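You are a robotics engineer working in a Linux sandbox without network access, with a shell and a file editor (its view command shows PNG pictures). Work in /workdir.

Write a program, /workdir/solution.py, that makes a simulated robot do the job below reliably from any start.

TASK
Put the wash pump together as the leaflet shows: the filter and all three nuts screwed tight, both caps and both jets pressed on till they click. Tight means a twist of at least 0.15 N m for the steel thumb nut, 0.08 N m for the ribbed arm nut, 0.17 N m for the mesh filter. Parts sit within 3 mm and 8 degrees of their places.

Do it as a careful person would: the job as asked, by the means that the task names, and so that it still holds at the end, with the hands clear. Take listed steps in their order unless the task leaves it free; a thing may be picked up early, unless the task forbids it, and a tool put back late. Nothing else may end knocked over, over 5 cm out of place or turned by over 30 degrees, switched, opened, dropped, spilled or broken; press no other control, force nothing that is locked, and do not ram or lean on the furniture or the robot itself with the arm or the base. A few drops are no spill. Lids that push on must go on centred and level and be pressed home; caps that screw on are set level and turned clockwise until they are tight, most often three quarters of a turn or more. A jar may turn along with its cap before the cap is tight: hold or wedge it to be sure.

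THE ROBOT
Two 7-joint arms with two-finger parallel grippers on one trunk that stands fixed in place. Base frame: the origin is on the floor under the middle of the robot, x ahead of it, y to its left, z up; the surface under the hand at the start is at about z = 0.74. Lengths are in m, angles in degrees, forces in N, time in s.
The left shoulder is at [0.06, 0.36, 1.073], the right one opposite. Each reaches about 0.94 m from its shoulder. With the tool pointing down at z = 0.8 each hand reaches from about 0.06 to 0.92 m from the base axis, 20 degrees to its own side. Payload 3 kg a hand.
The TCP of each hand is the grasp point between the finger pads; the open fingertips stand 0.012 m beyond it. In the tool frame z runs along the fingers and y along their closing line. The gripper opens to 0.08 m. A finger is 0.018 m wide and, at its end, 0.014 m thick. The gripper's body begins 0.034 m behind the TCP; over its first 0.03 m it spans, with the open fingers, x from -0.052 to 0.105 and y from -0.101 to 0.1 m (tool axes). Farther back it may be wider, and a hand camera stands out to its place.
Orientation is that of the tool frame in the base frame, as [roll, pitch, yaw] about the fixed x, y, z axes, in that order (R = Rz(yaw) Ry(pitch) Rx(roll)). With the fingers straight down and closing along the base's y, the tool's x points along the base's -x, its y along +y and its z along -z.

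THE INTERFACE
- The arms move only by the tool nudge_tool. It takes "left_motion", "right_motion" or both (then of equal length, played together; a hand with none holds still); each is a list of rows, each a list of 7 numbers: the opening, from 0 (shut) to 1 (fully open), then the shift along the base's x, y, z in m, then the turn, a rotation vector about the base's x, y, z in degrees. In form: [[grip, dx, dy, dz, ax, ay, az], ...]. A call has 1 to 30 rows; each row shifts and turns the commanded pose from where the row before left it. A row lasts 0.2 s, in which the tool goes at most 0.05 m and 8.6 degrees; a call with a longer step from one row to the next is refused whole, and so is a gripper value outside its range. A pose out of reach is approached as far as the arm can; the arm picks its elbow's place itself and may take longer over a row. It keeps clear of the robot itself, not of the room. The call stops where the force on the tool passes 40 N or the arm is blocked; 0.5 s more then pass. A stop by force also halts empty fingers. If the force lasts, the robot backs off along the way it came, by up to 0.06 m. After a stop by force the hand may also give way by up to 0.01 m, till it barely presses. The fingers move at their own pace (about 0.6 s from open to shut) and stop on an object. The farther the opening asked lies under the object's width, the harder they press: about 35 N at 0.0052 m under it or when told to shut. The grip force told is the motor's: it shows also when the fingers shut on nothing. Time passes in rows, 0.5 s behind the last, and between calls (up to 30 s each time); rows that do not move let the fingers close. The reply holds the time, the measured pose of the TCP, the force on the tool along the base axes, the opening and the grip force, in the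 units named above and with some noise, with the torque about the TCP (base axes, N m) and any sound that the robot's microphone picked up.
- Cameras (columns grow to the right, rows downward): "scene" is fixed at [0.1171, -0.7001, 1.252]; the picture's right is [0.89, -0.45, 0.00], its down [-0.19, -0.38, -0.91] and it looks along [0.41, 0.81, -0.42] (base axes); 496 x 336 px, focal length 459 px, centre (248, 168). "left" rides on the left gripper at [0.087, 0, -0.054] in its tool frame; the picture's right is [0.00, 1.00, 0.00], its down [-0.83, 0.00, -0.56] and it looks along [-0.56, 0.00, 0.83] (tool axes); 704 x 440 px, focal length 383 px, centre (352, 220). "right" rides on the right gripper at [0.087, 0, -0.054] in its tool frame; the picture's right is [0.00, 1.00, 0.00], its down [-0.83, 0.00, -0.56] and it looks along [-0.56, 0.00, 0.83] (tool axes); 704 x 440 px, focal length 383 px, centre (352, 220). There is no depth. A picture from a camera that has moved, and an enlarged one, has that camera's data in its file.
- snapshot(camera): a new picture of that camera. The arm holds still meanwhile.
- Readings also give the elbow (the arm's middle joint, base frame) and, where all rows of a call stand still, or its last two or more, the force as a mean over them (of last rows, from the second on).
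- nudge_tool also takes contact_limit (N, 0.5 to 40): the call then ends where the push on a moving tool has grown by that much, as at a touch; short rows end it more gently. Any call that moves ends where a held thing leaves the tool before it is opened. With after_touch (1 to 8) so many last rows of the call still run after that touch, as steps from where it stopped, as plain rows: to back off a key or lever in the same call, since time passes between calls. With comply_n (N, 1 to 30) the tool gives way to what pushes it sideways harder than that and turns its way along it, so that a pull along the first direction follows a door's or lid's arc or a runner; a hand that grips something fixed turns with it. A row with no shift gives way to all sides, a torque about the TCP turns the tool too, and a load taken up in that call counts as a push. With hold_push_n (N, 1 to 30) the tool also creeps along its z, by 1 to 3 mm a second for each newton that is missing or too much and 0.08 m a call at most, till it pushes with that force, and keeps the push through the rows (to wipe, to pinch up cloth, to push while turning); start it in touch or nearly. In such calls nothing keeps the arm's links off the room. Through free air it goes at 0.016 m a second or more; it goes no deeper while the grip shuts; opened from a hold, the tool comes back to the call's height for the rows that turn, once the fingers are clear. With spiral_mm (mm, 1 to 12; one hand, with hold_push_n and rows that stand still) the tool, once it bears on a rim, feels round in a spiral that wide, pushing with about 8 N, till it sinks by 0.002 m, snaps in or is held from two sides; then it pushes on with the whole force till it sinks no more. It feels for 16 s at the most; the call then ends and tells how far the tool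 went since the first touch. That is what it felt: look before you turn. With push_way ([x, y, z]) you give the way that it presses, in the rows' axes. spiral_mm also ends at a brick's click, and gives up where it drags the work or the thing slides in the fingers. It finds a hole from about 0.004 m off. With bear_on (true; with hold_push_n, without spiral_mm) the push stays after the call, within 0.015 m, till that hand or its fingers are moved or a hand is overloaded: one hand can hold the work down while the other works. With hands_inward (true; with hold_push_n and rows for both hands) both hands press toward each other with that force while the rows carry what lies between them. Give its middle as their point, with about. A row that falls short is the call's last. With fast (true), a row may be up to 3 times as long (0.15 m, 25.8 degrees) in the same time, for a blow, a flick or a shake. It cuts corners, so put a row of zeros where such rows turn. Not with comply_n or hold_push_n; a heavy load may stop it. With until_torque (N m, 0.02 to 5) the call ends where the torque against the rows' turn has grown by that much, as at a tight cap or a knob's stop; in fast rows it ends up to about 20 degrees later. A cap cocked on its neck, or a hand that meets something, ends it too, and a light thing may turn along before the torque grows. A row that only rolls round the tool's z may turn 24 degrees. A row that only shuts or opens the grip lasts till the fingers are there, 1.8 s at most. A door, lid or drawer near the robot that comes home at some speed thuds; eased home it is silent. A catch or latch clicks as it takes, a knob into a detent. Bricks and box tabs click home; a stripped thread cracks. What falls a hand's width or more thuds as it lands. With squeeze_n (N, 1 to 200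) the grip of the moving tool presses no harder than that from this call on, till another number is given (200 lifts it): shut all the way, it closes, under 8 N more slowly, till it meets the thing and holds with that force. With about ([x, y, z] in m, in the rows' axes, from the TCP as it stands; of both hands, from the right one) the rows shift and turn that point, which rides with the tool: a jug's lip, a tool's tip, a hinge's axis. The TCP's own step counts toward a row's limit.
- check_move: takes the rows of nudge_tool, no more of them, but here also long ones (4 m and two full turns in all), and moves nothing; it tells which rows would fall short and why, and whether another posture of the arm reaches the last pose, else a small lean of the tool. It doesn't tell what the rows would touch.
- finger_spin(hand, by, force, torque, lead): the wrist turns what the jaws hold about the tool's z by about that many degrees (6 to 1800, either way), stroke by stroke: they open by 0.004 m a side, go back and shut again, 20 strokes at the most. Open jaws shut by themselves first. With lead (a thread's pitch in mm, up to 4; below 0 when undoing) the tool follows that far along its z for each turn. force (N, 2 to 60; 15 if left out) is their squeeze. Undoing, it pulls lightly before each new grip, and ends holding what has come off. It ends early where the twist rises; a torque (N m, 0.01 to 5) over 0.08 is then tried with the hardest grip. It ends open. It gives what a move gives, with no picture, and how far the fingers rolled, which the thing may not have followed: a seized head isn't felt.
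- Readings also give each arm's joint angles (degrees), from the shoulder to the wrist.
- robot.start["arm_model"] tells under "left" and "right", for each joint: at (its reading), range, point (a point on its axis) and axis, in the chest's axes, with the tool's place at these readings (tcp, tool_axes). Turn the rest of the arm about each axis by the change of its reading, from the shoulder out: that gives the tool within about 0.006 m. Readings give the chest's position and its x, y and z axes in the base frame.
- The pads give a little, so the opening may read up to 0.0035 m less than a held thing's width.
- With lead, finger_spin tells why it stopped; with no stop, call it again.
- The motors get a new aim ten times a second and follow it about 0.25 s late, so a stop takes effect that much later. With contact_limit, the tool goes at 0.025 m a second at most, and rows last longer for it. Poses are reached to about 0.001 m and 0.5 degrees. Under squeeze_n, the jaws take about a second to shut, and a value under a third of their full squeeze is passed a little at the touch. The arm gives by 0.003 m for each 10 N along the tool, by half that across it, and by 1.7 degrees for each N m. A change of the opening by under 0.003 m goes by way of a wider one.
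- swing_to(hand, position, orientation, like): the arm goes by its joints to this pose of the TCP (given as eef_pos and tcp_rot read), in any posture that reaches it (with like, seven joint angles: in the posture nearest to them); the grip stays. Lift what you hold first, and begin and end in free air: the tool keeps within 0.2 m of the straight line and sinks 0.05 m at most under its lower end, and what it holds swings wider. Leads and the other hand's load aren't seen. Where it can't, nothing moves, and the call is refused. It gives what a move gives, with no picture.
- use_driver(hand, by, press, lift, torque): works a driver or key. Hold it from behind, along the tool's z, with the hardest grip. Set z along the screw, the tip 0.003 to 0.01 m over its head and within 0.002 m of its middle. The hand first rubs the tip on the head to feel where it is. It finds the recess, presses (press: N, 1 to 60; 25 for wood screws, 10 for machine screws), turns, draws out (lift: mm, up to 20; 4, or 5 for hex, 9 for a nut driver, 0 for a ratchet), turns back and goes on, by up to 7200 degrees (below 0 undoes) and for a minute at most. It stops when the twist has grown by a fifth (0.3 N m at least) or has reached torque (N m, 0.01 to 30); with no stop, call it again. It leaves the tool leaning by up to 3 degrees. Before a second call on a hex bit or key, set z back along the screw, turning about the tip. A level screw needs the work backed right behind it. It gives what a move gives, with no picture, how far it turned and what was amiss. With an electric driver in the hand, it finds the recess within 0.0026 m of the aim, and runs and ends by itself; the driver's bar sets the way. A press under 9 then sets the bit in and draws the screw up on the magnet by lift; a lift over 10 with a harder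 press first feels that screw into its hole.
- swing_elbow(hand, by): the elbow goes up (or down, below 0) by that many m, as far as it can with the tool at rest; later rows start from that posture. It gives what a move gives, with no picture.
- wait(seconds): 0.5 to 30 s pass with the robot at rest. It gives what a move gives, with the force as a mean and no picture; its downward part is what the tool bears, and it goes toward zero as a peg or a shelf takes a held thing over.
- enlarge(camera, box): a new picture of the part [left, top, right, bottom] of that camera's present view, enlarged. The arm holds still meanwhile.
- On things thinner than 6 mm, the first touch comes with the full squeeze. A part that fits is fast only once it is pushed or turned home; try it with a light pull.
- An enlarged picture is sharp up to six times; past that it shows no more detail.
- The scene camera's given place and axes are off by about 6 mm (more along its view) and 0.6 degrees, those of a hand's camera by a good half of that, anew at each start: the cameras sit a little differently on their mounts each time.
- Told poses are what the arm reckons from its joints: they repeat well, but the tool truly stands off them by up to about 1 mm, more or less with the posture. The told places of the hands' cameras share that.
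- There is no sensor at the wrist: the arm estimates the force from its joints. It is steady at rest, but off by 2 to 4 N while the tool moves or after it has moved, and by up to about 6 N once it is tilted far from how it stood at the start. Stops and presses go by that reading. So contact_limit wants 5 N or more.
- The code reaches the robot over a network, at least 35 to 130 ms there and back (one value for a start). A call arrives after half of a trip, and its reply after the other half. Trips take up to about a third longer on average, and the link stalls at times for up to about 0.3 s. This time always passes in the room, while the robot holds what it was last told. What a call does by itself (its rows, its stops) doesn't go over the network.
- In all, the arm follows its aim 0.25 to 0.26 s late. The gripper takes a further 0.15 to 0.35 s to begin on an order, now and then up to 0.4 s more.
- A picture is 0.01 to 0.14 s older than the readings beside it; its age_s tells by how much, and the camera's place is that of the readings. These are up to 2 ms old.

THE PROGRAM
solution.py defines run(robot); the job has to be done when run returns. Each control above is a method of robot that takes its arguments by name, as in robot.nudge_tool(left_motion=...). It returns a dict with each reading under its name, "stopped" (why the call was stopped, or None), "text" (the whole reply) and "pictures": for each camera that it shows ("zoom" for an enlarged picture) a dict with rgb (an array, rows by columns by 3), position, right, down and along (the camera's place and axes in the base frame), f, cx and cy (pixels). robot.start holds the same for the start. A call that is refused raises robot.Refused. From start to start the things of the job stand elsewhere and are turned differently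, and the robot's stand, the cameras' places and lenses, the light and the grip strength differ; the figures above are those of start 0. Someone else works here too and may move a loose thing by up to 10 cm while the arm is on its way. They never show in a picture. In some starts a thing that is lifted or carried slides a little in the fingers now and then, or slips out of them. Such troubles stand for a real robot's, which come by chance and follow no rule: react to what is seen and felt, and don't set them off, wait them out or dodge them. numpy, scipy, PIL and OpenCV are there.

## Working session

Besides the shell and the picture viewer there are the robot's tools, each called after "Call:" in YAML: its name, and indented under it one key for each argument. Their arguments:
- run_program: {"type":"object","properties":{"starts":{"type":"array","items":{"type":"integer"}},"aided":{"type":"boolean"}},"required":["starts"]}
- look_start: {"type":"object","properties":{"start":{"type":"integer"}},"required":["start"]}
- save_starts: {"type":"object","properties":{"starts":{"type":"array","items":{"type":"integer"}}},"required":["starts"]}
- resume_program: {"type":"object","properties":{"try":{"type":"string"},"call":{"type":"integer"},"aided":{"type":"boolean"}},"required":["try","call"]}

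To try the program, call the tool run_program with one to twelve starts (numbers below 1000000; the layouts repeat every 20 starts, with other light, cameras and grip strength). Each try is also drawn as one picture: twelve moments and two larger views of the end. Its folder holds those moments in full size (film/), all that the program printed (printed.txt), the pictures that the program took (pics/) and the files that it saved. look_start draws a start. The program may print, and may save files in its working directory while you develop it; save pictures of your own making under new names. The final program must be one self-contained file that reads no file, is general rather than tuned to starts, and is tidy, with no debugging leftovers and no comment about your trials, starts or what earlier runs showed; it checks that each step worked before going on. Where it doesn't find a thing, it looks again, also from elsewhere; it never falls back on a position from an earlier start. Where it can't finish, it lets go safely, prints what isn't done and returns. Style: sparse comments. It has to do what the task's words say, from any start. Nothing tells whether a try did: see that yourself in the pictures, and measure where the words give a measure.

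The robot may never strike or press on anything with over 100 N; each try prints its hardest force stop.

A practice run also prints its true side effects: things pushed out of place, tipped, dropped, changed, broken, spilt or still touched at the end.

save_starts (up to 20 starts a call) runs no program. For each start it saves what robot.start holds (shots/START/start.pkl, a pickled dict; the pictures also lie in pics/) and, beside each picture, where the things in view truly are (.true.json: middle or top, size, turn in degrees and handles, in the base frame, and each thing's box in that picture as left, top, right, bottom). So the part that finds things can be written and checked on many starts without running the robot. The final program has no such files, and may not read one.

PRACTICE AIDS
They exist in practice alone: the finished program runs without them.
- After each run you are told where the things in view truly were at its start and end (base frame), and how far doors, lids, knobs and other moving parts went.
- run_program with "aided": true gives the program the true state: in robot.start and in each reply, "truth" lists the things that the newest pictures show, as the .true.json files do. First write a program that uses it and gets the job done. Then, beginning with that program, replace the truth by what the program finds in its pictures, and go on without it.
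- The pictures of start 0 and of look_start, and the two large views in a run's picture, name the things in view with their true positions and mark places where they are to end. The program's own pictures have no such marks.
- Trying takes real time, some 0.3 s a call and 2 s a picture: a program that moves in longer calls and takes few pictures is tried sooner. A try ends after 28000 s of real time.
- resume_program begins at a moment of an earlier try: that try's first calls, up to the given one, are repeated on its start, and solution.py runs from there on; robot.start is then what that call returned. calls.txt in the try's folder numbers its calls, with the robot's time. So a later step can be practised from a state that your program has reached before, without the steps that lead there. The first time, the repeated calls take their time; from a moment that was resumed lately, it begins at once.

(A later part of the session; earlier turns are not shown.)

```bash
cd /workdir && cat src/f_job.py
```

```text
# ---------------------------------------------------------------- the job

@dataclass(frozen=True)
class Step:
    """Heights are those of the part's foot, in the frame of its base."""
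    name: str
    base: str
    site: tuple
    entry: float            # where it first meets the base
    stop: float             # how far the hand lowers it
    home: float
    hold: float             # the height of the grasp point over the foot
    width: float
    squeeze: float
    snaps: bool = False
    pitch: float = 0.0
    turn: float = 0.0       # what its thread takes once it has caught, with some to spare
    torque: float = 0.0
    spare: float = 6.0      # by how much the fingers open to let go


AXIS = (0.0, 0.0)
STEPS = [
    Step("seal", "housing", SHAFT, 46, 17.4, 12, 14.2, 22, 15, spare=3.5),
    Step("impeller", "housing", SHAFT, 46, 20, 20, 22.5, 16, 25),
    Step("impeller cap", "housing", SHAFT, 46, 41.2, 40, 14.2, 15, 25, snaps=True),
    Step("cover", "housing", SHAFT, 50, 30, 30, 54, 18, 30),
    *[Step("thumb nut", "housing", stud, 48, 40, 34, 20, 23.7, 35, pitch=1.0, turn=2500, torque=0.15) for stud in STUDS],
    Step("valve", "housing", SEAT, 38, 14, 14, 38, 10, 20),
    Step("valve cap", "housing", SEAT, 38, 32, 30, 22, 31, 35, snaps=True),
    Step("filter", "housing", SUMP, 30, 13, 10, 45, 52, 18, pitch=6.0, turn=170, torque=0.17),
    Step("strainer", "filter", AXIS, 46, 26, 26, 38.5, 16, 25),
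    Step("thrust ring", "cover", AXIS, 76, 40, 40, 14.2, 30, 25),
    Step("spray arm", "cover", AXIS, 76, 50, 50, 14.2, 34, 30),
    Step("arm nut", "cover", AXIS, 76, 75.2, 66.3, 16, 29.4, 21, pitch=1.75, turn=2085, torque=0.08),
    *[Step("jet", "spray arm", at, 17, 9, 10, 14.5, 16, 35, snaps=True) for at in PEGS],
]
ARM = next(step for step in STEPS if step.name == "spray arm")
ARM_BY_RIM = replace(ARM, hold=22.8)     # over the blades: at any yaw, but too weak to fit it with
YAWS = np.arange(-150.0, 151, 5)
PITCHES = (-28.0, 48.0)     # how far the hand can tilt either way near the table
FRICTION = 0.36             # of the finger pads
TRIES = 12


def fallen_grasp(part, rest, turn, pitch):
    """The hand's pose on a fallen part, and the width between the fingers: across the part, or over its ends."""
    shape, over_ends = part.shape, abs(turn) == 90 and tilt(rest) < 170
    point = apply(part.pose @ rest, (0, 0, shape.height / 2) if over_ends else shape.waist)
    pose = frame(*point, heading(part.pose) + turn, pitch) @ frame(z=max(over_ends * (shape.mouth - 3), 7))
    pose[2, 3] = max(pose[2, 3], part.ground + lowest(pitch))
    return pose, np.ptp(apply(inv(pose) @ part.pose @ rest, shape.edges[:, :3])[:, 1])


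def relocate(things, pose):
    """Gives the first thing that pose, and takes the others along."""
    change = pose @ inv(things[0].pose)
    for thing in things:
        thing.pose = change @ thing.pose


class Job:
    def __init__(self, robot):
        readings = dict(robot.start)
        self.robot, self.hands = robot, [Hand(robot, name, readings) for name in ("right", "left")]
        self.hand, self.todo = self.hands[1], list(STEPS)
        self.pump, self.loose, self.mistaken, self.lost = [], [], [], []
        self.terrain, self.surveys, self.stale, self.fresh = None, 0, True, False
        self.held, self.grasp, self.grasp_seen, self.placed = None, None, None, None
        self.width, self.unloaded = 0.0, 0.0

    # ------------------------------------------------ getting about

    def tops(self, but=None):
        return np.vstack([self.terrain.tops] + [thing.tops for thing in self.pump + self.loose if thing is not but])

    def travel(self, goal, opening=None):
        """Goes up, across at a safe height and down to the goal."""
        hand, heights = self.hand, [TABLE + 150]
        if hand.is_at(moved(goal, (0, 0, hand.position[2] - goal[2, 3]))):
            heights = [goal[2, 3]]
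        elif self.terrain:
            load = (self.held.shape.half.max(), -self.grasp[2, 3]) if self.held else (0, 0)
            tops, pose, heights = self.tops(), hand.aim, []
            for shift, turn in [REST] + hand.rows_to(goal, pace=20):
                pose = moved(pose, shift, turn)
                heights.append(safe_height(tops, pose, max(hand.opening, opening or 0), load))
        start, end, over = (moved(pose, (0, 0, max(height - pose[2, 3], 0)))
                            for pose, height in ((hand.aim, max(heights)), (goal, max(heights)), (goal, heights[-1])))
        if start[2, 3] > hand.aim[2, 3] + 1:
            self.go(start)
        hand.follow(True)
        hand.opening = hand.opening if opening is None else opening
        self.check(hand.move(end))
        if not hand.is_at(end):
            hand.move(moved(hand.aim, (0, 0, 50)))
            hand.swing(moved(end, (0, 0, 50)))
        if hand.position[2] > over[2, 3] + 30:
            self.go(over)
        if not hand.is_at(goal):
            self.go(goal, contact_limit=15)

    def hover(self, pose):
        """Goes as near to a pose to look from as the arm's reach and the room allow."""
        pose = self.hand.within_reach(pose)
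        if self.terrain:
            pose[2, 3] = max(pose[2, 3], safe_height(self.tops(), pose, 80, (0, 0)))
        self.travel(self.hand.within_reach(pose), 80)

    def go(self, goal, **options):
        for _ in range(2):
            self.check(self.hand.move(goal, **options))
            if self.hand.is_at(goal):
                return
        raise Trouble("the arm does not reach")

    def check(self, reply=None):
        if self.held and self.hand.gap < self.width - 5:
            self.lost = [self.held]
            self.let_go(self.todo[0])
            raise Trouble("it left the fingers")
        # Fingers that are slow to open make the robot report a loss.
        if reply and reply["stopped"] and "left the tool" not in reply["stopped"]:
            raise Trouble("the hand met something")

    def use(self, hand):
        if hand is not self.hand:
            self.travel(self.hand.rest)
            self.hand = hand

    # ------------------------------------------------ finding things

    def survey(self):
        """Looks over the table with both hands, from other places each time."""
        y, yaw = [(200, 0), (150, -25), (230, 25)][self.surveys % 3]
        self.surveys += 1
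        views = {}
        for hand in self.hands if not self.terrain else sorted(self.hands, key=lambda hand: hand is not self.hand):
            self.use(hand)
            views[hand] = []
            for x in (740, 570, 400):
                self.hover(aimed_at((x, y * hand.side, TABLE), 420, yaw * hand.side, 22))
                views[hand].append(hand.look())
        self.find_housing(list(views.values()))
        for hand in reversed(self.hands):
            if not hand.calibrated:
                self.use(hand)
                self.calibrate()
        self.find_parts(list(views.values()))
        self.terrain = Terrain(sum(views.values(), []), self.pump + self.loose)
        self.stale = False

    def find_housing(self, groups):
        shape, found = SHAPES["housing"], []
        for views in groups:
            for _, (_, pose) in spot(views, "housing", 2):
                view = max(views, key=lambda view: view.shows(apply(pose, shape.edges[:, :3])).sum())
                found.append(self.match_housing(view, pose, 14, (-3, 0, 3, 177, 180, 183)))
        pose, share = max(found, key=lambda match: match[1])
        if share < 0.35:
            raise Trouble("the housing is not to be seen")
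        self.pump = self.pump or [Thing("housing", pose)]
        relocate(self.pump, upright(pose, TABLE))

    def match_housing(self, view, pose, span, turns):
        rotor = self.rotor()
        fixed = [thing for thing in self.pump if thing not in rotor]
        shape = Assembly(fixed, fixed[0].pose) if fixed else SHAPES["housing"]
        screens = self.load(view) + [(thing.shape, pose @ inv(self.pump[0].pose) @ thing.pose) for thing in rotor]
        pose = search(view, shape, pose, span, turns, screens)
        if not view.hand.calibrated:
            pose = fit([view], shape, pose, (6, 6, 6, 0.5, 0.5, 2), 6.0, screens)[0]
        return fit([view], shape, pose, (3, 3, 1.5, 0.3, 0.3, 1.5), 2.5, screens)

    def rotor(self):
        return [thing for thing in self.pump if thing.name in ("spray arm", "jet")]

    def load(self, view):
        return [(self.held.shape, view.tool @ self.grasp)] if self.held else []

    def calibrate(self):
        """Finds how the camera sits on the hand, from views of the housing."""
        hand, housing, views = self.hand, self.pump[0].pose, []
        middle = apply(housing, (0, 0, DECK))
        for turn, pitch, aside in ((100, 0, 0), (55, 22, 30), (20, 0, -30), (-15, -10, 30), (-50, 12, -30), (-85, 0, 0)):
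            yaw = hand.easy_yaw(middle) + hand.side * turn
            self.hover(aimed_at(middle, 215, yaw, pitch) @ frame(y=aside))
            views.append(hand.look())

        def unpack(x):
            return moved(MOUNT, x[:3], x[3:6]), moved(housing, x[6:9], (0, 0, x[9]))

        def misfit(x):
            mount, pose = unpack(x)
            deck, out = pose @ frame(z=DECK), [x[:3] / 3, x[3:6] / 0.4, x[8:9] + housing[2, 3] - TABLE]
            for tool, seen in sights:
                seen = tool @ mount @ seen
                out += [(seen[:3, 3] - deck[:3, 3]) / 0.25, turn_between(deck, seen) / 0.1]
            return np.concatenate(out)

        for span in (14, 3, 2):
            matches = [(view, *self.match_housing(view, housing, span, (-2, 0, 2))) for view in views]
            best = max(share for _, _, share in matches)
            sights = [(view.tool, inv(view.camera) @ pose @ frame(z=DECK))
                      for view, pose, share in matches if share > max(0.4, 0.75 * best)]
            result = least_squares(misfit, np.zeros(10), loss="soft_l1")
            hand.mount, housing = unpack(result.x)
        if len(sights) < 5 or abs(result.fun).max() > 14:
            hand.mount = MOUNT
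            raise Trouble("the views of the housing do not agree")
        hand.calibrated = True
        relocate(self.pump, housing)

    def find_parts(self, groups):
        """Shares out the likeliest places among the parts. A part is likelier near where it was last seen,
        and less likely far to the side of the housing, where other kits lie."""
        names, housing, found = [step.name for step in self.todo[bool(self.placed):]], self.pump[0], []
        for score, part in self.candidates(groups, set(names)):
            before = [thing.place for thing in self.loose + self.lost if thing.name == part.name]
            distance = min((norm(part.place[:2] - place[:2]) for place in before), default=np.inf)
            aside = part.place[1] - housing.place[1]
            found.append((score * (1 / (1 + (aside / 400) ** 8) + 3 * np.exp(-(distance / 130) ** 2)), part))
        self.loose = []
        for score, part in sorted(found, key=lambda entry: -entry[0]):
            others = self.loose + [thing for thing in self.mistaken if thing.name == part.name]
            if score > 0.08 and part.name in names and not any(other.covers(part.place, 6) for other in others):
                names.remove(part.name)
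                self.loose.append(part)

    def candidates(self, groups, names):
        """What looks like a part on the mat, or like a lost part on the housing, with its score."""
        housing = self.pump[0]
        for view in sum(groups, []):
            view.masked = silhouettes(view, self.pump, 1)
        for name, views in product(names, groups):
            yield from ((score, part) for score, part in spot(views, name) if not housing.covers(part.place, 6))
        for view in sum(groups, []):
            view.masked = 1 - silhouettes(view, [housing], 20) | silhouettes(view, self.pump[1:], 1)
        for name, views in product({part.name for part in self.lost}, groups):
            on_deck = spot(views, name, 3, TABLE + DECK)
            yield from ((0.6 * score, part) for score, part in on_deck if housing.covers(part.place, 0))

    def neighbours(self, part):
        return [thing for thing in self.pump + self.loose if thing is not part and norm(thing.place - part.place) < 160]

    def locate(self, part):
        """Looks at a part from three sides; returns the way it lies, or None if it is not there."""
        hand, views = self.hand, []
        for turn in np.array([-120, 0, 120]) + (30, -30, 0)[self.surveys % 3]:
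            self.hover(aimed_at(part.place + [0, 0, 10], 220, hand.easy_yaw(part.place) + turn))
            views.append(hand.look(corners(*part), 30))
        pose, rest, share = resting_pose(views, part, self.neighbours(part))
        if share < 0.42:
            return None
        part.pose = pose
        self.terrain.forget(part)
        return rest

    def sight(self, part, view, span):
        """Updates the pose of a part on the table; tells whether it is there. A last look may be blocked."""
        shape = part.shape
        turns = {0: [0], 90: range(0, 90, 3), 180: (-6, -3, 0, 3, 6)}[shape.period]
        screens = self.neighbours(part)
        pose = search(view, shape, part.pose, span, turns, screens) if span else part.pose
        pose, share = fit([view], shape, pose, (3, 3, 0.4, 0.05, 0.05, 3 * bool(shape.period)), 2.0, screens)
        if share > 0.4:
            part.pose = upright(pose)
        return share > 0.4 or not span and len(view.edges_of(*part, screens)) < 0.4 * len(view.edges_of(*part))

    def sight_pump(self, span):
        view = self.hand.look()
        pose, share = self.match_housing(view, upright(self.pump[0].pose), span, (-2, 0, 2))
        if share < 0.5:
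            rough = self.match_housing(view, upright(self.pump[0].pose), 30, range(-20, 21, 3))[0]
            pose, share = max((pose, share), self.match_housing(view, upright(rough), 4, range(-3, 4)), key=lambda match: match[1])
        if share < 0.35:
            raise Trouble("the housing is not where it was")
        relocate(self.pump, upright(pose))
        if self.rotor():
            self.sight_arm(view)

    def sight_arm(self, view):
        """Finds how the spray arm has turned on its spindle."""
        arm, cover = self.rotor()[0], next(thing for thing in self.pump if thing.name == "cover")
        screens = [thing for thing in self.pump if thing.name in ("arm nut", "jet")] + self.load(view)
        start = frame(*apply(cover.pose, (0, 0, ARM.home)), heading(arm.pose))
        best = None, 0.0
        for turns in (range(-2, 3), range(-16, 17), np.arange(-90, 90, 1.5)):
            if best[1] < 0.55:
                pose = search(view, arm.shape, start, 2, turns, screens)
                match = fit([view], arm.shape, pose, (0.2, 0.2, 0.3, 0.1, 0.1, 2), 2.0, screens)
                best = max(best, match, key=lambda match: match[1])
        if best[1] < 0.42:
            raise Trouble("the spray arm is not to be made out")
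< truncated lines 297-442 >
...aw = yaws[merits.argmax()]
        self.travel(self.carrying(spot.place + [0, 0, 12], yaw))
        self.check_grasp()
        hand.move(self.carrying(spot.place - [0, 0, 2], yaw), pace=2, contact_limit=6)
        self.let_go(step)

    # ------------------------------------------------ standing fallen parts up

    def stand_up(self, step, part):
        """Makes sure of a part, and tips it bit by bit till it is upright if it has fallen over."""
        self.use(min(self.hands, key=lambda hand: hand.strain(part.place)))
        bench = None
        for _ in range(8):
            rest = self.locate(part)
            if rest is None:
                self.loose.remove(part)
                (self.lost if bench is not None else self.mistaken).append(part)
                raise Trouble(f"the {step.name} is not where it seemed to be")
            if tilt(rest) < 5:
                return
            bench = self.bench(part) if bench is None else bench
            if tilt(rest) > 170:
                part.pose = frame(*part.place, heading(bench))
            if norm(part.place - bench[:3, 3]) < 25 and abs(wrap(heading(part.pose) - heading(bench))) < 20:
                self.shift(step, part, rest, bench, 0, PITCHES)
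            else:
                self.shift(step, part, rest, bench, self.free_side(part, rest), (0, 0))
        raise Trouble(f"the {step.name} does not stand up")

    def bench(self, part):
        """A free place on the mat, and a yaw at which the hand can tilt both ways there."""
        hand, tops, benches = self.hand, self.tops(part), []
        cells = self.terrain.cells[::4, ::4]
        room = self.terrain.room([thing for thing in self.pump + self.loose if thing is not part])[::4, ::4]
        merits = 0.2 * np.minimum(room, 65) - 0.05 * np.maximum(abs(hand.distance(cells) - 480) - 90, 0)
        best = np.argsort(-merits, axis=None)[:120]
        for point, merit in zip(cells.reshape(-1, 3)[best], merits.ravel()[best]):
            yaws = hand.easy_yaw(point) - hand.side * np.array([45, 25, 65])
            rooms = np.min([clearances(tops, point + [0, 0, lowest(pitch)], 60, yaws, 0, pitch) for pitch in PITCHES], axis=0)
            benches.append((merit + rooms.max() - 0.005 * norm(point - part.place), frame(*point, yaws[rooms.argmax()])))
        return max(benches, key=lambda entry: entry[0])[1]

    def free_side(self, part, rest):
        """The turn against a fallen part's heading at which the hand takes it best."""
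        turns, merits = (0, 180, 90, -90), []
        for turn in turns:
            pose, width = fallen_grasp(part, rest, turn, 0)
            room = clearances(self.tops(part), pose[:3, 3], width + 10, [heading(pose)])[0]
            awkward = abs(wrap(heading(pose) - self.hand.easy_yaw(part.place))) > 155
            merits.append(room - 4 * (abs(turn) == 90) - 30 * awkward)
        return turns[np.argmax(merits)]

    def shift(self, step, part, rest, bench, turn, pitches):
        """Takes a fallen part with the hand at the first pitch, and leaves it on the bench at the second."""
        hand = self.hand
        pose, width = fallen_grasp(part, rest, turn, pitches[0])
        self.come_down(pose, width + 10)
        self.take_hold(part, width, step.squeeze)
        self.go(moved(hand.aim, (0, 0, 30)))
        pitch = min(pitches[1], pitches[0] + tilt(rest))
        goal = frame(*bench[:2, 3], 0, heading(bench) + turn, pitch)
        goal[2, 3] = TABLE + max(-1 - apply(goal @ self.grasp @ rest, part.shape.edges[:, :3])[:, 2].min(), lowest(pitch))
        self.come_down(goal)
        self.grasp = self.grasp @ rest @ frame(z=part.shape.height / 2)
        self.let_go(step)
        self.go(moved(hand.aim, (0, 0, 60)))

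    def come_down(self, goal, opening=None):
        """Tilts the hand well over the goal, and lowers it gently."""
        above = moved(goal, (0, 0, 30))
        self.travel(upright(above), opening)
        self.go(above)
        self.go(moved(goal, (0, 0, 6)), contact_limit=12)
        self.hand.move(goal, pace=2, contact_limit=6)
        self.check()

    # ------------------------------------------------ fitting

    def fitting_yaw(self, step):
        if step.pitch:
            return self.sweep(step)[0]
        yaws, _, merits = self.place_yaws(self.hand, step)
        period = self.held.shape.period
        if period:
            merits = merits - 50 * (abs(wrap(yaws + heading(self.grasp) - heading(self.pump[0].pose), period)) > 2.6)
        return yaws[merits.argmax()]

    def goal(self, step, z, yaw):
        if self.held.shape.period:
            yaw += wrap(heading(self.pump[0].pose) - yaw - heading(self.grasp), self.held.shape.period)
        return self.carrying(self.site(step, z), yaw)

    def depth(self, step):
        """The height of the held part's foot on its base."""
        return (inv(self.base(step).pose) @ self.hand.pose @ self.grasp)[2, 3]

    def insert(self, step):
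        """Lowers the held part onto its place, as far as it goes without force."""
        hand = self.hand
        pump_top = max(thing.tops[:, 2].max() for thing in self.pump) - self.base(step).place[2]
        self.travel(self.goal(step, pump_top + 25, self.fitting_yaw(step)))
        self.sight_pump(12)
        yaw = self.fitting_yaw(step)
        self.travel(self.goal(step, step.entry + 15, yaw))
        for attempt in range(3):
            self.sight_pump(3)
            self.check_grasp()
            self.go(self.goal(step, step.entry + 3, yaw))
            hand.clicked, self.unloaded = False, hand.force[2]
            hand.move(self.goal(step, step.stop - 0.7, yaw), pace=2, contact_limit=6)
            if not self.is_in(step) and (attempt or step.pitch):
                hand.play([REST] * 3, hold_push_n=8, spiral_mm=2 + attempt)
                self.lift(step.stop - 0.7 - self.depth(step), 2)
            if self.is_in(step) or not self.draw_off(step):
                return
        raise Trouble(f"the {step.name} does not go on")

    def draw_off(self, step):
        """Lifts the held part off its place, unless it holds fast there."""
        depth = self.depth(step)
        if self.lift(step.entry + 6 - depth, 3)["stopped"] and self.depth(step) < step.entry + 3:
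            self.lift(depth - self.depth(step), 2)
            return False
        self.go(moved(self.hand.aim, (0, 0, step.entry + 15 - self.depth(step))))
        self.hand.follow(True)
        return True

    def is_in(self, step):
        self.check()
        return self.hand.clicked or self.depth(step) < step.stop + 1.8

    def lift(self, by, pace):
        """Moves up or down till the hand feels resistance."""
        return self.hand.move(moved(self.hand.aim, (0, 0, by)), pace=pace, contact_limit=6)

    def press(self):
        """Pushes down, harder and harder, till it clicks."""
        hand = self.hand
        for _ in range(12):
            if hand.clicked or hand.force[2] - self.unloaded > 27:
                break
            hand.play([((0, 0, -1.2), REST[1]), REST, REST])
        hand.play([((0, 0, 0.25 * max(hand.force[2] - self.unloaded, 0)), REST[1])])
        return hand.clicked

    def press_with_fingertips(self, step):
        hand = self.hand
        yaws, _, merits = self.place_yaws(hand, step)
        top = self.placed.place + [0, 0, self.placed.shape.height + 12]
        self.travel(frame(*top + [0, 0, 8], yaws[merits.argmax()]), 0)
        hand.clicked, self.unloaded = False, hand.force[2]
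        self.lift(-10, 2)
        self.press()

    def screw(self, step, over, beyond):
        """Turns the part down by count and somewhat beyond, as the wrist's torque reading is too noisy to stop by;
        the fingers slip at twice its torque. Tells whether the part then resists with more than its torque."""
        hand, opening = self.hand, step.width + step.spare
        first, last = self.sweep(step)
        total = min(step.turn, 360 * (over + beyond) / step.pitch)
        strokes = int(np.ceil(total / (first - last)))
        angle, lead = total / strokes, step.pitch * total / strokes / 360

        def start(left):
            return frame(*self.site(step, step.home + max(left, min(over, 3)) + step.hold), first)

        def roll(by, pace):
            count = int(abs(by) / pace) + 1
            return [(REST[0], (0, 0, by / count))] * count

        self.travel(start(over), opening)
        for left in over - lead * np.arange(strokes):
            sink = start(left - lead)[:3, 3] - start(left)[:3, 3]
            rows = [(*REST, 0), *roll(-angle, 24), (sink, REST[1]), (*REST, opening), *roll(angle, 24), REST]
            self.check(hand.play(rows, squeeze_n=round(2 * step.torque / FRICTION / (step.width / 1000))))
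        for _ in range(2):
            self.go(start(0))
            hand.grip(0, squeeze_n=step.squeeze)
            resists = hand.play(roll(-54, 12), until_torque=max(step.torque + 0.01, 0.12))["stopped"]
            hand.grip(opening)
            if resists:
                return True
        return False

    def inspect(self, step):
        """Looks at the placed part from above; returns how far it stands over its home."""
        hand, part = self.hand, self.placed
        if not part:
            raise Trouble(f"the {step.name} was let go beside its place")
        point = self.site(step, step.home + part.shape.height + 50)
        yaw = hand.yaw if norm(hand.position[:2] - point[:2]) < 8 else self.sweep(step)[0]
        self.travel(frame(*point, yaw), step.width + step.spare)
        self.sight_pump(3)
        view = hand.look(corners(part.shape, frame(*self.site(step, step.stop), heading(part.pose))), 14)
        screens = [thing for thing in self.pump if thing is not part]
        slack, best = (0.3, 0.3, 2, 0.5, 0.5, 2 * bool(part.shape.period)), (None, 0.0)
        for z in np.arange(step.home, step.entry + 2, 2.0):
            match = fit([view], part.shape, frame(*self.site(step, z), heading(part.pose)), slack, 1.5, screens)
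            best = max(best, match, key=lambda match: match[1])
            if best[1] > 0.5 and z > step.stop:
                break
        if best[1] < 0.35:
            self.pump.remove(part)
            self.placed, self.lost = None, [part]
            raise Trouble(f"the {step.name} is not on the pump")
        over = (inv(self.base(step).pose) @ best[0])[2, 3] - step.home
        part.pose = frame(*self.site(step, step.home + over * (over > 1)), heading(best[0]))
        return over

    def set_on(self, step):
        hand = self.hand
        self.insert(step)
        if step.snaps:
            self.press()
        if step.pitch:
            point, lead = (hand.aim @ self.grasp)[:3, 3], np.array([0, 0, step.pitch / 360])
            hand.move(*(self.carrying(point - lead * turn, hand.yaw - turn) for turn in range(15, 61, 15)))
        self.let_go(step)

    def reach_placed(self, step):
        yaws, _, merits = self.place_yaws(self.hand, step)
        self.travel(frame(*self.placed.place + [0, 0, step.hold], yaws[merits.argmax()]), step.width + step.spare)

    def set_on_anew(self, step):
        self.reach_placed(step)
        self.take_hold(self.placed, step.width, step.squeeze)
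        self.note_grasp()
        if self.draw_off(step):
            self.set_on(step)
        else:
            self.let_go(step)

    def askew(self):
        """The turn that would bring the spray arm into line with the housing."""
        return wrap(heading(self.pump[0].pose) - heading(self.rotor()[0].pose), 180)

    def line_up_arm(self, step):
        hand, arm, turn = self.hand, self.rotor()[0].pose, self.askew()
        self.reach_placed(step)
        hand.grip(0, squeeze_n=step.squeeze)
        hand.move(*(arm @ frame(yaw=k * turn) @ inv(arm) @ hand.aim for k in (0.25, 0.5, 0.75, 1)), contact_limit=8)
        hand.grip(step.width + step.spare)
        relocate(self.rotor(), arm @ frame(yaw=turn))

    def finish(self, step):
        """Checks the placed part, and brings it home if it is not there yet."""
        rounds, resisted, pressed, before = 0, False, False, np.inf
        for _ in range(7):
            over = self.inspect(step)
            loose_play = max(step.stop - step.home, 1) + 2.5 if step.snaps or step.pitch else 1.5
            if over > loose_play or step.pitch and over > max(before - 0.5, 1.5):
                self.set_on_anew(step)
                rounds, resisted, before = 0, False, np.inf
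            elif step.snaps and not (self.hand.clicked or pressed and over < 0.5):
                self.press_with_fingertips(step)
                pressed = True
            elif step.pitch and not (resisted and over < 0.8 or rounds > 1 and over < 1.1):
                resisted = self.screw(step, max(over, 0), 0.5 if rounds else 2)
                rounds, before = rounds + 1, over
            elif step.base == "spray arm" and abs(self.askew()) > 2.5:
                self.line_up_arm(step)
            else:
                return
        raise Trouble(f"the {step.name} does not go home")

    def do(self, step):
        self.placed, self.lost = None, []
        for hand in self.hands:
            hand.failures.clear()
        for attempt in range(TRIES):
            try:
                if self.held:
                    self.put_down(step)
                self.fresh, hand = self.stale, self.hand
                if self.stale:
                    self.survey()
                if self.placed:
                    self.use(hand)
                else:
                    for part in [thing for thing in self.loose if attempt and thing.name == step.name]:
                        self.stand_up(step, part)
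                    self.fetch(step)
                    self.set_on(step)
                self.finish(step)
                return True
            except (Trouble, self.robot.Refused) as trouble:
                print(f"{step.name}: {trouble}")
                self.hand.failures.append(self.hand.pose)
                self.stale = True
        return False

    def unload(self):
        """Leaves what the hand holds on the mat, or else where it is."""
        try:
            self.put_down(self.todo[0])
        finally:
            if self.held:
                self.let_go(self.todo[0])

    def withdraw(self):
        """Takes the empty hands back to where they began."""
        for hand in sorted(self.hands, key=lambda hand: hand is not self.hand):
            self.hand = hand
            for action in [self.unload] * bool(self.held) + [lambda: self.travel(hand.start)]:
                try:
                    action()
                except (Trouble, self.robot.Refused) as trouble:
                    print(f"Withdrawing: {trouble}")

    def run(self):
        while self.todo and self.do(self.todo[0]):
            self.todo.pop(0)
        self.withdraw()
        print("Not done: " + ", ".join(step.name for step in self.todo) if self.todo else "The pump is put together.")


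def run(robot):
    Job(robot).run()
```

```bash
cd /workdir && sed -n 295,445p src/f_job.py
```

```text
        if best[1] < 0.42:
            raise Trouble("the spray arm is not to be made out")
        relocate(self.rotor(), upright(best[0]))

    # ------------------------------------------------ choosing hands and yaws

    def base(self, step):
        return next(thing for thing in self.pump if thing.name == step.base)

    def site(self, step, z):
        return apply(self.base(step).pose, (*step.site, z))

    def pick_yaw(self, hand, step, part):
        """The best yaw to take the part with, and its merit."""
        easy = hand.easy_yaw(part.place)
        rooms = clearances(self.tops(part), part.place + [0, 0, step.hold], step.width + 12, easy + YAWS, part.shape.radius)
        if step is ARM:
            skew = abs(wrap(easy + YAWS - heading(part.pose), 180))
            rooms -= 0.15 * np.maximum(skew - 5, 0) + 50 * (skew > 18)
        merits = rooms - hand.strain(part.place, YAWS)
        return easy + YAWS[merits.argmax()], merits.max()

    def place_yaws(self, hand, step):
        """The yaws from which to fit the part, with the room at each; a screw needs room for its strokes."""
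        point = self.site(step, min(step.stop, step.home + 3) + step.hold)
        yaws = hand.easy_yaw(point) + YAWS
        rooms = clearances(self.tops(), point, step.width + step.spare, yaws, 0 if step.pitch else 8)
        if step.pitch:
            rooms = np.lib.stride_tricks.sliding_window_view(np.pad(rooms, 6, constant_values=-9), 13).min(1)
        dx, dy, _ = self.pump[0].place - point
        outward = np.minimum(dx * np.cos(np.radians(yaws)) + dy * np.sin(np.radians(yaws)) + 40, 0)
        return yaws, rooms, rooms - hand.strain(point, YAWS) + 0.03 * outward

    def sweep(self, step):
        """The first and the last yaw of a clockwise stroke."""
        yaws, rooms, merits = self.place_yaws(self.hand, step)
        enough = min(rooms[merits.argmax()], 6)
        first = last = merits.argmax()
        for _ in range(12):
            first += rooms[min(first + 1, len(yaws) - 1)] >= enough
            last -= rooms[max(last - 1, 0)] >= enough
        return yaws[first] + 30, yaws[last] - 30

    def fetch(self, step):
        """Takes the step's part with a hand that can fit it; it is first brought to a better place if need be."""
        grasps = [ARM, ARM_BY_RIM] if step is ARM else [step]
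        for _ in range(3):
            parts = [thing for thing in self.loose if thing.name == step.name]
            if not parts:
                self.mistaken = []
                raise Trouble(f"no {step.name} is to be seen")
            fitting = {hand: self.place_yaws(hand, step)[2].max() for hand in self.hands}
            taking = {plan: self.pick_yaw(*plan)[1] - 11 * (plan[1] is not step) for plan in product(self.hands, grasps, parts)}
            fitter, (taker, grasp, part) = max(product(fitting, taking), key=lambda pair: (
                fitting[pair[0]] + taking[pair[1]] - 7 * (pair[0] is not pair[1][0])))
            self.use(taker)
            self.pick(grasp, part)
            if taker is fitter and grasp is step:
                return
            self.put_down(grasp)
        raise Trouble(f"no hand both takes and fits the {step.name}")

    # ------------------------------------------------ taking and leaving

    def pick(self, step, part):
        hand = self.hand

        def above(height):
            return frame(*part.place[:2], part.ground + step.hold + height, yaw)

        yaw = self.pick_yaw(hand, step, part)[0]
        self.travel(above(110 - step.hold + part.shape.height / 2), step.width + 12)
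        view = hand.look()
        if not self.sight(part, view, 12):
            raise Trouble(f"the {step.name} is not where it was")
        if self.terrain.changed(view, self.pump + self.loose, part.place) and not self.fresh:
            raise Trouble("something has moved")
        yaw = self.pick_yaw(hand, step, part)[0]
        self.travel(above(part.shape.height + 32 - step.hold))
        for height, span in ((0, 4), (None, 0)):
            if not self.sight(part, hand.look(corners(*part), 8), span):
                raise Trouble(f"the {step.name} is not where it was")
            if height is not None:
                self.go(above(height), contact_limit=10)
        self.take_hold(part, step.width, step.squeeze)
        self.note_grasp()

    def take_hold(self, part, width, squeeze):
        hand = self.hand
        hand.grip(0, squeeze_n=squeeze)
        if not -4.5 < hand.gap - width < 2:
            hand.grip(width + 10)
            raise Trouble(f"the fingers did not close on the {part.name}")
        (self.pump if part in self.pump else self.loose).remove(part)
        self.held, self.placed, self.width = part, None, width
        self.grasp = self.grasp_seen = inv(hand.pose) @ part.pose

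    def note_grasp(self):
        """Notes how the part sits in the fingers, which have centred it between them."""
        self.grasp[1, 3] = 0
        seen, share = self.see_grasp(self.grasp, (0,))
        self.grasp_seen = seen if share > 0.3 else self.grasp
        self.grasp[1, 3] = self.grasp_seen[1, 3]

    def see_grasp(self, grasp, drops):
        shape = self.held.shape
        view = self.hand.look(corners(shape, self.hand.pose @ grasp), 6).from_hand()
        slack = (0.03, 0.5, 1.0, 0.1, 0.3, 1.0 * bool(shape.period))
        fits = [fit([view], shape, moved(grasp, (0, 0, -drop)), slack, 1.5) for drop in drops]
        return max(fits, key=lambda match: match[1])

    def check_grasp(self):
        """Follows a part that has slid in the fingers."""
        seen, share = self.see_grasp(self.grasp_seen, (0, 2, 4, -2))
        shift, turn = seen[:3, 3] - self.grasp_seen[:3, 3], turn_between(self.grasp_seen, seen)
        if share > 0.3 and (norm(shift) > 0.7 or norm(turn) > 1.5):
            self.grasp, self.grasp_seen = moved(self.grasp, shift, turn), seen

    def carrying(self, point, yaw):
        """The hand's pose that has the held part upright, with its foot at the point."""
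        return frame(*point, yaw + heading(self.grasp)) @ inv(self.grasp)

    def let_go(self, step):
        hand, part = self.hand, self.held
        part.pose, self.held = hand.pose @ self.grasp, None
        on_pump = norm(part.place[:2] - self.site(step, 0)[:2]) < 8
        if on_pump:
            self.placed = part
            self.pump.append(part)
        else:
            part.pose = upright(part.pose, TABLE)
            self.loose.append(part)
        hand.grip(self.width + (step.spare if on_pump else 10))

    def put_down(self, step):
        """Stands the held part on a free piece of the mat that both hands reach."""
        hand, shape, cells = self.hand, self.held.shape, self.terrain.cells
        room = self.terrain.room(self.pump + self.loose)
        far = np.max([other.distance(cells) for other in self.hands], axis=0)
        merit = np.minimum(room - shape.half.max(), 55) - 0.5 * np.maximum(far - 700, 0) - 0.02 * abs(cells[..., 0] - 450)
        spot = Thing(step.name, frame(*cells[np.unravel_index(merit.argmax(), merit.shape)]))
        yaws = hand.easy_yaw(spot.place) + YAWS
        merits = clearances(self.tops(), spot.place + [0, 0, step.hold], step.width + 12, yaws) - (YAWS / 90) ** 2
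        for k, yaw in enumerate(yaws):
            spot.pose = frame(*spot.place, yaw + heading(self.grasp))
            cols, rows = np.int32((spot.tops[:, :2] - AREA[0]) / Terrain.CELL + 0.5).T
            merits[k] += min(room[np.clip(rows, 0, room.shape[0] - 1), np.clip(cols, 0, room.shape[1] - 1)].min(), 20)
        yaw = yaws[merits.argmax()]
        self.travel(self.carrying(spot.place + [0, 0, 12], yaw))
        self.check_grasp()
        hand.move(self.carrying(spot.place - [0, 0, 2], yaw), pace=2, contact_limit=6)
```

```bash
cd /workdir && cat src/a_geom.py
```

```text
"""Puts the wash pump together. Lengths are in mm and angles in degrees, except at the robot's interface."""
import copy
import re
from dataclasses import dataclass, replace
from functools import cached_property
from itertools import product

import cv2
import numpy as np
from scipy.optimize import least_squares
from scipy.spatial import ConvexHull
from scipy.spatial.transform import Rotation

TABLE = 740.0


class Trouble(Exception):
    """A step went wrong and has to be tried anew."""


def frame(x=0.0, y=0.0, z=0.0, yaw=0.0, pitch=0.0):
    pose = np.eye(4)
    pose[:3, :3] = Rotation.from_euler("yz", [pitch, yaw], degrees=True).as_matrix()
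    pose[:3, 3] = x, y, z
    return pose


def moved(pose, shift=(0, 0, 0), turn=(0, 0, 0)):
    """The pose shifted, and turned about its own origin, along its parent's axes."""
    out = pose.copy()
    out[:3, :3] = Rotation.from_rotvec(turn, degrees=True).as_matrix() @ pose[:3, :3]
    out[:3, 3] += shift
    return out


def apply(pose, points):
    return np.asarray(points, float) @ pose[:3, :3].T + pose[:3, 3]


def turn_between(start, end):
    return Rotation.from_matrix(end[:3, :3] @ start[:3, :3].T).as_rotvec(degrees=True)


def heading(pose):
    return np.degrees(np.arctan2(pose[1, 0], pose[0, 0]))


def tilt(pose):
    return np.degrees(np.arccos(np.clip(pose[2, 2], -1, 1)))


def upright(pose, z=None):
    return frame(pose[0, 3], pose[1, 3], pose[2, 3] if z is None else z, heading(pose))


def wrap(angle, period=360.0):
    return (angle + period / 2) % period - period / 2


inv = np.linalg.inv
norm = np.linalg.norm


# ---------------------------------------------------------------- shapes

def arc(x, y, z, radius, start=0.0, end=360.0):
    """Points on a level arc, with their tangents."""
    count = int(np.clip(radius * 4, 16, 72) * (end - start) / 360) + 1
    a = np.radians(start + (end - start) * (np.arange(count) + 0.5) / count)
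    return np.stack([x + radius * np.cos(a), y + radius * np.sin(a), z + 0 * a, -np.sin(a), np.cos(a), 0 * a], 1)


def line(start, end):
    start, way = np.array(start, float), np.subtract(end, start)
    count = int(np.clip(norm(way) / 1.2, 2, 50))
    points = start + np.outer((np.arange(count) + 0.5) / count, way)
    return np.hstack([points, np.tile(way / norm(way), (count, 1))])


class Lathe:
    """A solid of revolution, from its outline as (radius, height) pairs."""
    CELL = 0.1

    def __init__(self, outline, at=(0.0, 0.0)):
        self.outline, self.at = np.array(outline, float), np.array(at, float)
        cells = np.round((self.outline + [0, 1]) / self.CELL).astype(np.int32)
        grid = cv2.fillPoly(np.zeros(cells.max(0)[::-1] + 3, np.uint8), [cells], 1)
        self.grid = cv2.erode(grid, np.ones((3, 3), np.uint8)) > 0
        self.creases = [arc(*at, z, r) for r, z in dict.fromkeys(outline) if r > 0]

    def holds(self, points):
        r = np.hypot(points[..., 0] - self.at[0], points[..., 1] - self.at[1]) / self.CELL + 0.5
        z = (points[..., 2] + 1) / self.CELL + 0.5
        rows, cols = self.grid.shape
        return self.grid[np.clip(z, 0, rows - 1).astype(int), np.minimum(r, cols - 1).astype(int)]

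    def contours(self, eye):
        dx, dy = eye[:2] - self.at
        found = []
        for (r1, z1), (r2, z2) in zip(self.outline, self.outline[1:]):
            if z2 - z1 < 1.6 or min(r1, r2) == 0:
                continue
            cosine = (r1 + (r2 - r1) / (z2 - z1) * (eye[2] - z1)) / max(np.hypot(dx, dy), 1e-6)
            for side in (1, -1) if abs(cosine) < 1 else ():
                a = np.arctan2(dy, dx) + side * np.arccos(cosine)
                out = np.array([np.cos(a), np.sin(a)])
                found.append(line((*(self.at + r1 * out), z1), (*(self.at + r2 * out), z2)))
        return found


class Shape:
    """The edges and the volume of a thing that stands upright on z = 0."""

    def __init__(self, lathes, edges=(), solid=None, half=None, period=0, reversible=False):
        self.lathes, self.solid, self.period, self.reversible = lathes, solid, period, reversible
        self.edges = np.vstack([c for lathe in lathes for c in lathe.creases] + list(edges))
        self.radius = lathes[0].outline[:, 0].max()
        self.height = max(lathe.outline[:, 1].max() for lathe in lathes)
        self.half = np.array(half or (self.radius, self.radius), float)

    def holds(self, points):
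        inside = self.solid(points[..., 0], points[..., 1], points[..., 2]) if self.solid else False
        for lathe in self.lathes:
            inside = inside | lathe.holds(points)
        return inside

    @cached_property
    def tops(self):
        """Points all over the upper surface."""
        axes = [np.linspace(0.3 - half, half - 0.3, int(half / 1.2) + 2) for half in self.half]
        points = np.stack(np.meshgrid(*axes, np.arange(self.height - 0.3, 0, -1.0)), -1)
        points = points.reshape(-1, *points.shape[2:])
        inside = self.holds(points)
        return points[np.arange(len(points)), inside.argmax(1)][inside.any(1)] + [0, 0, 0.3]

    @cached_property
    def waist(self):
        """The point of the axis at which the thing is widest."""
        heights = self.edges[norm(self.edges[:, :2], axis=1) > self.radius - 0.3, 2]
        return np.array([0, 0, (heights.min() + heights.max()) / 2])

    @cached_property
    def mouth(self):
        """The radius of the innermost edge on the thing's top."""
        return norm(self.edges[self.edges[:, 2] > self.height - 0.2, :2], axis=1).min()

    @cached_property
    def rests(self):
        """The poses in which the thing can lie by itself."""
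        if self.period >= 180:
            return [frame()]
        outline = np.round([(side * np.hypot(x, y), z) for x, y, z in self.edges[:, :3] for side in (1, -1)], 1)
        hull, poses = ConvexHull(outline), []
        for (out, up, _), ends in zip(hull.equations, outline[hull.simplices]):
            lean = abs(np.degrees(np.arctan2(out, -up)))
            if out > -1e-6 and norm(ends[0] - ends[1]) > 2.5 and not (self.reversible and lean > 170):
                poses.append(self.leaning(lean))
        return poses

    def leaning(self, lean):
        """The pose in which the thing touches the table with its middle over the origin and its top toward -x."""
        low = apply(frame(pitch=-lean), self.edges[:, :3])[:, 2].min()
        return frame(np.sin(np.radians(lean)) * self.height / 2, 0, -low, 0, -lean)

    def edges_from(self, eye):
        return np.vstack([self.edges] + [c for lathe in self.lathes for c in lathe.contours(eye)])

    def hides(self, points, eye):
        near, far, ways = cross_box(points, eye, [*-self.half, 0], [*self.half, self.height])
        hidden = far > near
        near, far = near[hidden, None], far[hidden, None]
        steps = near + (far - near) * np.linspace(0, 1, 28) ** 1.7
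        hidden[hidden] = self.holds(points[hidden, None] + steps[..., None] * ways[hidden, None]).any(1)
        return hidden


def cross_box(points, eye, low, high):
    """Where the rays from the points to the eye enter and leave a box."""
    ways = eye - points
    length = norm(ways, axis=1)
    ways = ways / length[:, None] + 1e-9
    ends = np.stack([(np.array(low) - points) / ways, (np.array(high) - points) / ways])
    return np.maximum(ends.min(0).max(1), 0.3), np.minimum(ends.max(0).min(1), length), ways


def ring(outer, inner, height, lead=0.8):
    return Lathe([(inner, 0), (outer, 0), (outer, height - 0.4), (outer - 0.4, height),
                  (inner + lead, height), (inner, height - lead), (inner, 0)])


def peg(radius, foot, top, bevel, at=(0.0, 0.0)):
    return Lathe([(0, foot), (radius, foot), (radius, top - bevel), (radius - bevel, top), (0, top)], at)


def cap(radius, height, bevel, bore, depth):
    return Lathe([(bore + 0.8, 0), (radius - 0.4, 0), (radius, 0.4), (radius, height - bevel), (radius - bevel, height),
                  (0, height), (0, depth), (bore, depth), (bore, 0.8), (bore + 0.8, 0)])


DECK = 30.0
SHAFT, SUMP, SEAT = (-35.0, 0.0), (55.0, -24.0), (62.0, 42.0)
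STUDS = [(-35.0, 48.0), (-35.0, -48.0)]
WELLS = [(SHAFT, 29.0, 12.0), (SUMP, 26.4, 10.0)]
PEGS = [(82.0, 0.0), (-82.0, 0.0)]


def housing_shape():
    def solid(x, y, z):
        inside = np.maximum(abs(x) - 94.9, abs(y) - 62.9) + np.maximum(z - DECK + 1.5, 0) < 0
        for at, radius, floor in WELLS + [(SEAT, 8.4, 20.0)]:
            inside &= (np.hypot(x - at[0], y - at[1]) > radius + 0.1 + np.maximum(z - DECK + 1, 0)) | (z < floor - 0.1)
        shaft = (np.maximum(abs(x - SHAFT[0]), abs(y)) < 3.2) & (z < 39)
        outlet = (np.hypot(x - SEAT[0], z - 14) < 9) & (abs(y - 73) < 10)
        return inside & (z < DECK - 0.1) | shaft | outlet

    edges = [arc(*at, z, r) for at, radius, floor in WELLS
             for z, r in ((DECK, radius + 1), (DECK - 1, radius), (floor, radius))]
    for side in (1, -1):
        for inset, z in ((0, DECK - 1.5), (1.5, DECK)):
            edges.append(line((-85, side * (63 - inset), z), (85, side * (63 - inset), z)))
            edges.append(line((side * (95 - inset), -53, z), (side * (95 - inset), 53, z)))
    seat = Lathe([(8.4, DECK), (12, DECK), (12, 37.5), (11.5, 38), (9.4, 38), (8.4, 37), (8.4, DECK)], SEAT)
    posts = [peg(2.9, DECK, 48, 0.7, at) for at in STUDS] + [peg(3.4, 39, 45.7, 0.6, SHAFT)]
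    return Shape([seat] + posts, edges, solid, (95, 83), 360)


def cover_shape():
    def solid(x, y, z):
        r = np.hypot(x, abs(y) - 48)
        return (z < 3.7) & (r > 3.6) & ((r < 9.9) | (abs(x) < 8.9) & (abs(y) < 48))

    edges = []
    for side in (1, -1):
        edges.append(arc(0, side * 48, 3.8, 3.5))
        for z in (0, 3.8):
            edges.append(arc(0, side * 48, z, 10, side * 90 - 110, side * 90 + 110))
            edges += [line((x, side * 33, z), (x, side * 43, z)) for x in (9, -9)]
    body = Lathe([(0, 0), (33, 0), (33, 3.8), (29, 3.8), (29, 11), (13, 25), (13, 39.3), (12.3, 40), (9, 40),
                  (9, 63.8), (8.2, 64.6), (6, 64.6), (6, 75), (5, 76), (0, 76)])
    return Shape([body], edges, solid, (33, 58), 180)


def arm_shape():
    def solid(x, y, z):
        return (z < 9.0) & (abs(x) > 12) & (abs(x) < 99.5) & (abs(y) < 12.2 - abs(x) * 0.035)

    edges = []
    for side in (1, -1):
        edges += [arc(side * x, side * y, 10, 1.4) for x, y in ((28, 3), (43, -3), (58, 3))]
        for z in (1, 9.1):
            edges += [line((side * 16, k * 11.8, z), (side * 92, k * 9.15, z)) for k in (1, -1)]
            edges.append(line((side * 99.8, -4, z), (side * 99.8, 4, z)))
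    hub = Lathe([(9.4, 0), (17, 0), (17, 14.6), (16.6, 15), (9.4, 15), (9.4, 0)])
    return Shape([hub] + [peg(4.5, 10, 17, 0.5, at) for at in PEGS], edges, solid, (100, 17), 180)


def impeller_shape():
    edges = [line(*apply(frame(yaw=a), [(3.6, -3.6, 20), (3.6, 3.6, 20)])) for a in range(0, 360, 90)] * 4
    for a in range(0, 360, 45):
        for dx, dy in ((0.53, -0.84), (-0.53, 0.84)):
            edges.append(line(*apply(frame(yaw=a), [(12.1 + dx, dy, 8.6), (23.9 + dx, 7.5 + dy, 8.6)])))
    return Shape([Lathe([(0, 0), (25, 0), (25, 2), (8, 2), (8, 19.5), (7.5, 20), (0, 20)])], edges, period=90)


SHAPES = {
    "housing": housing_shape(),
    "seal": Shape([ring(11, 5.4, 8)], reversible=True),
    "impeller": impeller_shape(),
    "impeller cap": Shape([cap(7.5, 9.7, 0.45, 3.15, 6)]),
    "cover": cover_shape(),
    "thumb nut": Shape([Lathe([(3.3, 0), (7, 0), (7, 8), (11.8, 8), (11.8, 17.5), (11.3, 18), (3.3, 18), (3.3, 0)])]),
    "valve": Shape([Lathe([(0, 0), (7.2, 0), (8, 0.8), (8, 13.2), (7.2, 14), (5, 14), (5, 33.2), (4.2, 34), (0, 34)])]),
    "valve cap": Shape([cap(15.4, 24, 0.55, 12.25, 21)]),
    "filter": Shape([Lathe([(0, 0), (26, 0), (26, 7.1), (26, 31.5), (26, 45.4), (25.5, 45.9), (23.7, 45.9),
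                            (23, 45.2), (23, 3), (0, 3)])]),
    "strainer": Shape([Lathe([(0, 0), (22.3, 0), (22.3, 20), (25.5, 20), (25.5, 22.4), (25, 22.9), (19.3, 22.9),
                              (19.3, 3), (4, 3), (4, 25), (8, 25), (8, 36.6), (7, 37.6), (0, 37.6)])]),
    "thrust ring": Shape([ring(15, 9.4, 10)], reversible=True),
    "spray arm": arm_shape(),
    "arm nut": Shape([cap(14.75, 15, 0.6, 6.3, 12)]),
    "jet": Shape([Lathe([(5.3, 0), (7.6, 0), (8, 0.4), (8, 10.2), (7.05, 12.3), (0, 13), (0, 8), (4.6, 8), (4.6, 0.7),
                         (5.3, 0)])], [arc(0, 0, 13, 1.5)]),
}


class Thing:
    def __init__(self, name, pose):
        self.name, self.shape, self.pose = name, SHAPES[name], pose

    def __iter__(self):
        return iter((self.shape, self.pose))

    @property
    def place(self):
        return self.pose[:3, 3]

    @property
    def ground(self):
        """What a loose part rests on: the table, or the housing's deck."""
        return TABLE + DECK * (self.place[2] > TABLE + DECK / 2)

    @property
    def tops(self):
        return apply(self.pose, self.shape.tops)

    def covers(self, point, margin):
        hull = cv2.convexHull(np.float32(self.tops[:, :2]))
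        return cv2.pointPolygonTest(hull, (float(point[0]), float(point[1])), True) > -margin


class Assembly:
    """Several things as one shape, in the frame of the origin."""

    def __init__(self, things, origin):
        self.parts = [(shape, inv(origin) @ pose) for shape, pose in things]

    def edges_from(self, eye):
        found = [(shape.edges_from(apply(inv(pose), eye)), pose) for shape, pose in self.parts]
        return np.vstack([np.hstack([apply(pose, edges[:, :3]), edges[:, 3:] @ pose[:3, :3].T]) for edges, pose in found])

    def hides(self, points, eye):
        return np.any([shape.hides(apply(inv(pose), points), apply(inv(pose), eye)) for shape, pose in self.parts], axis=0)
```

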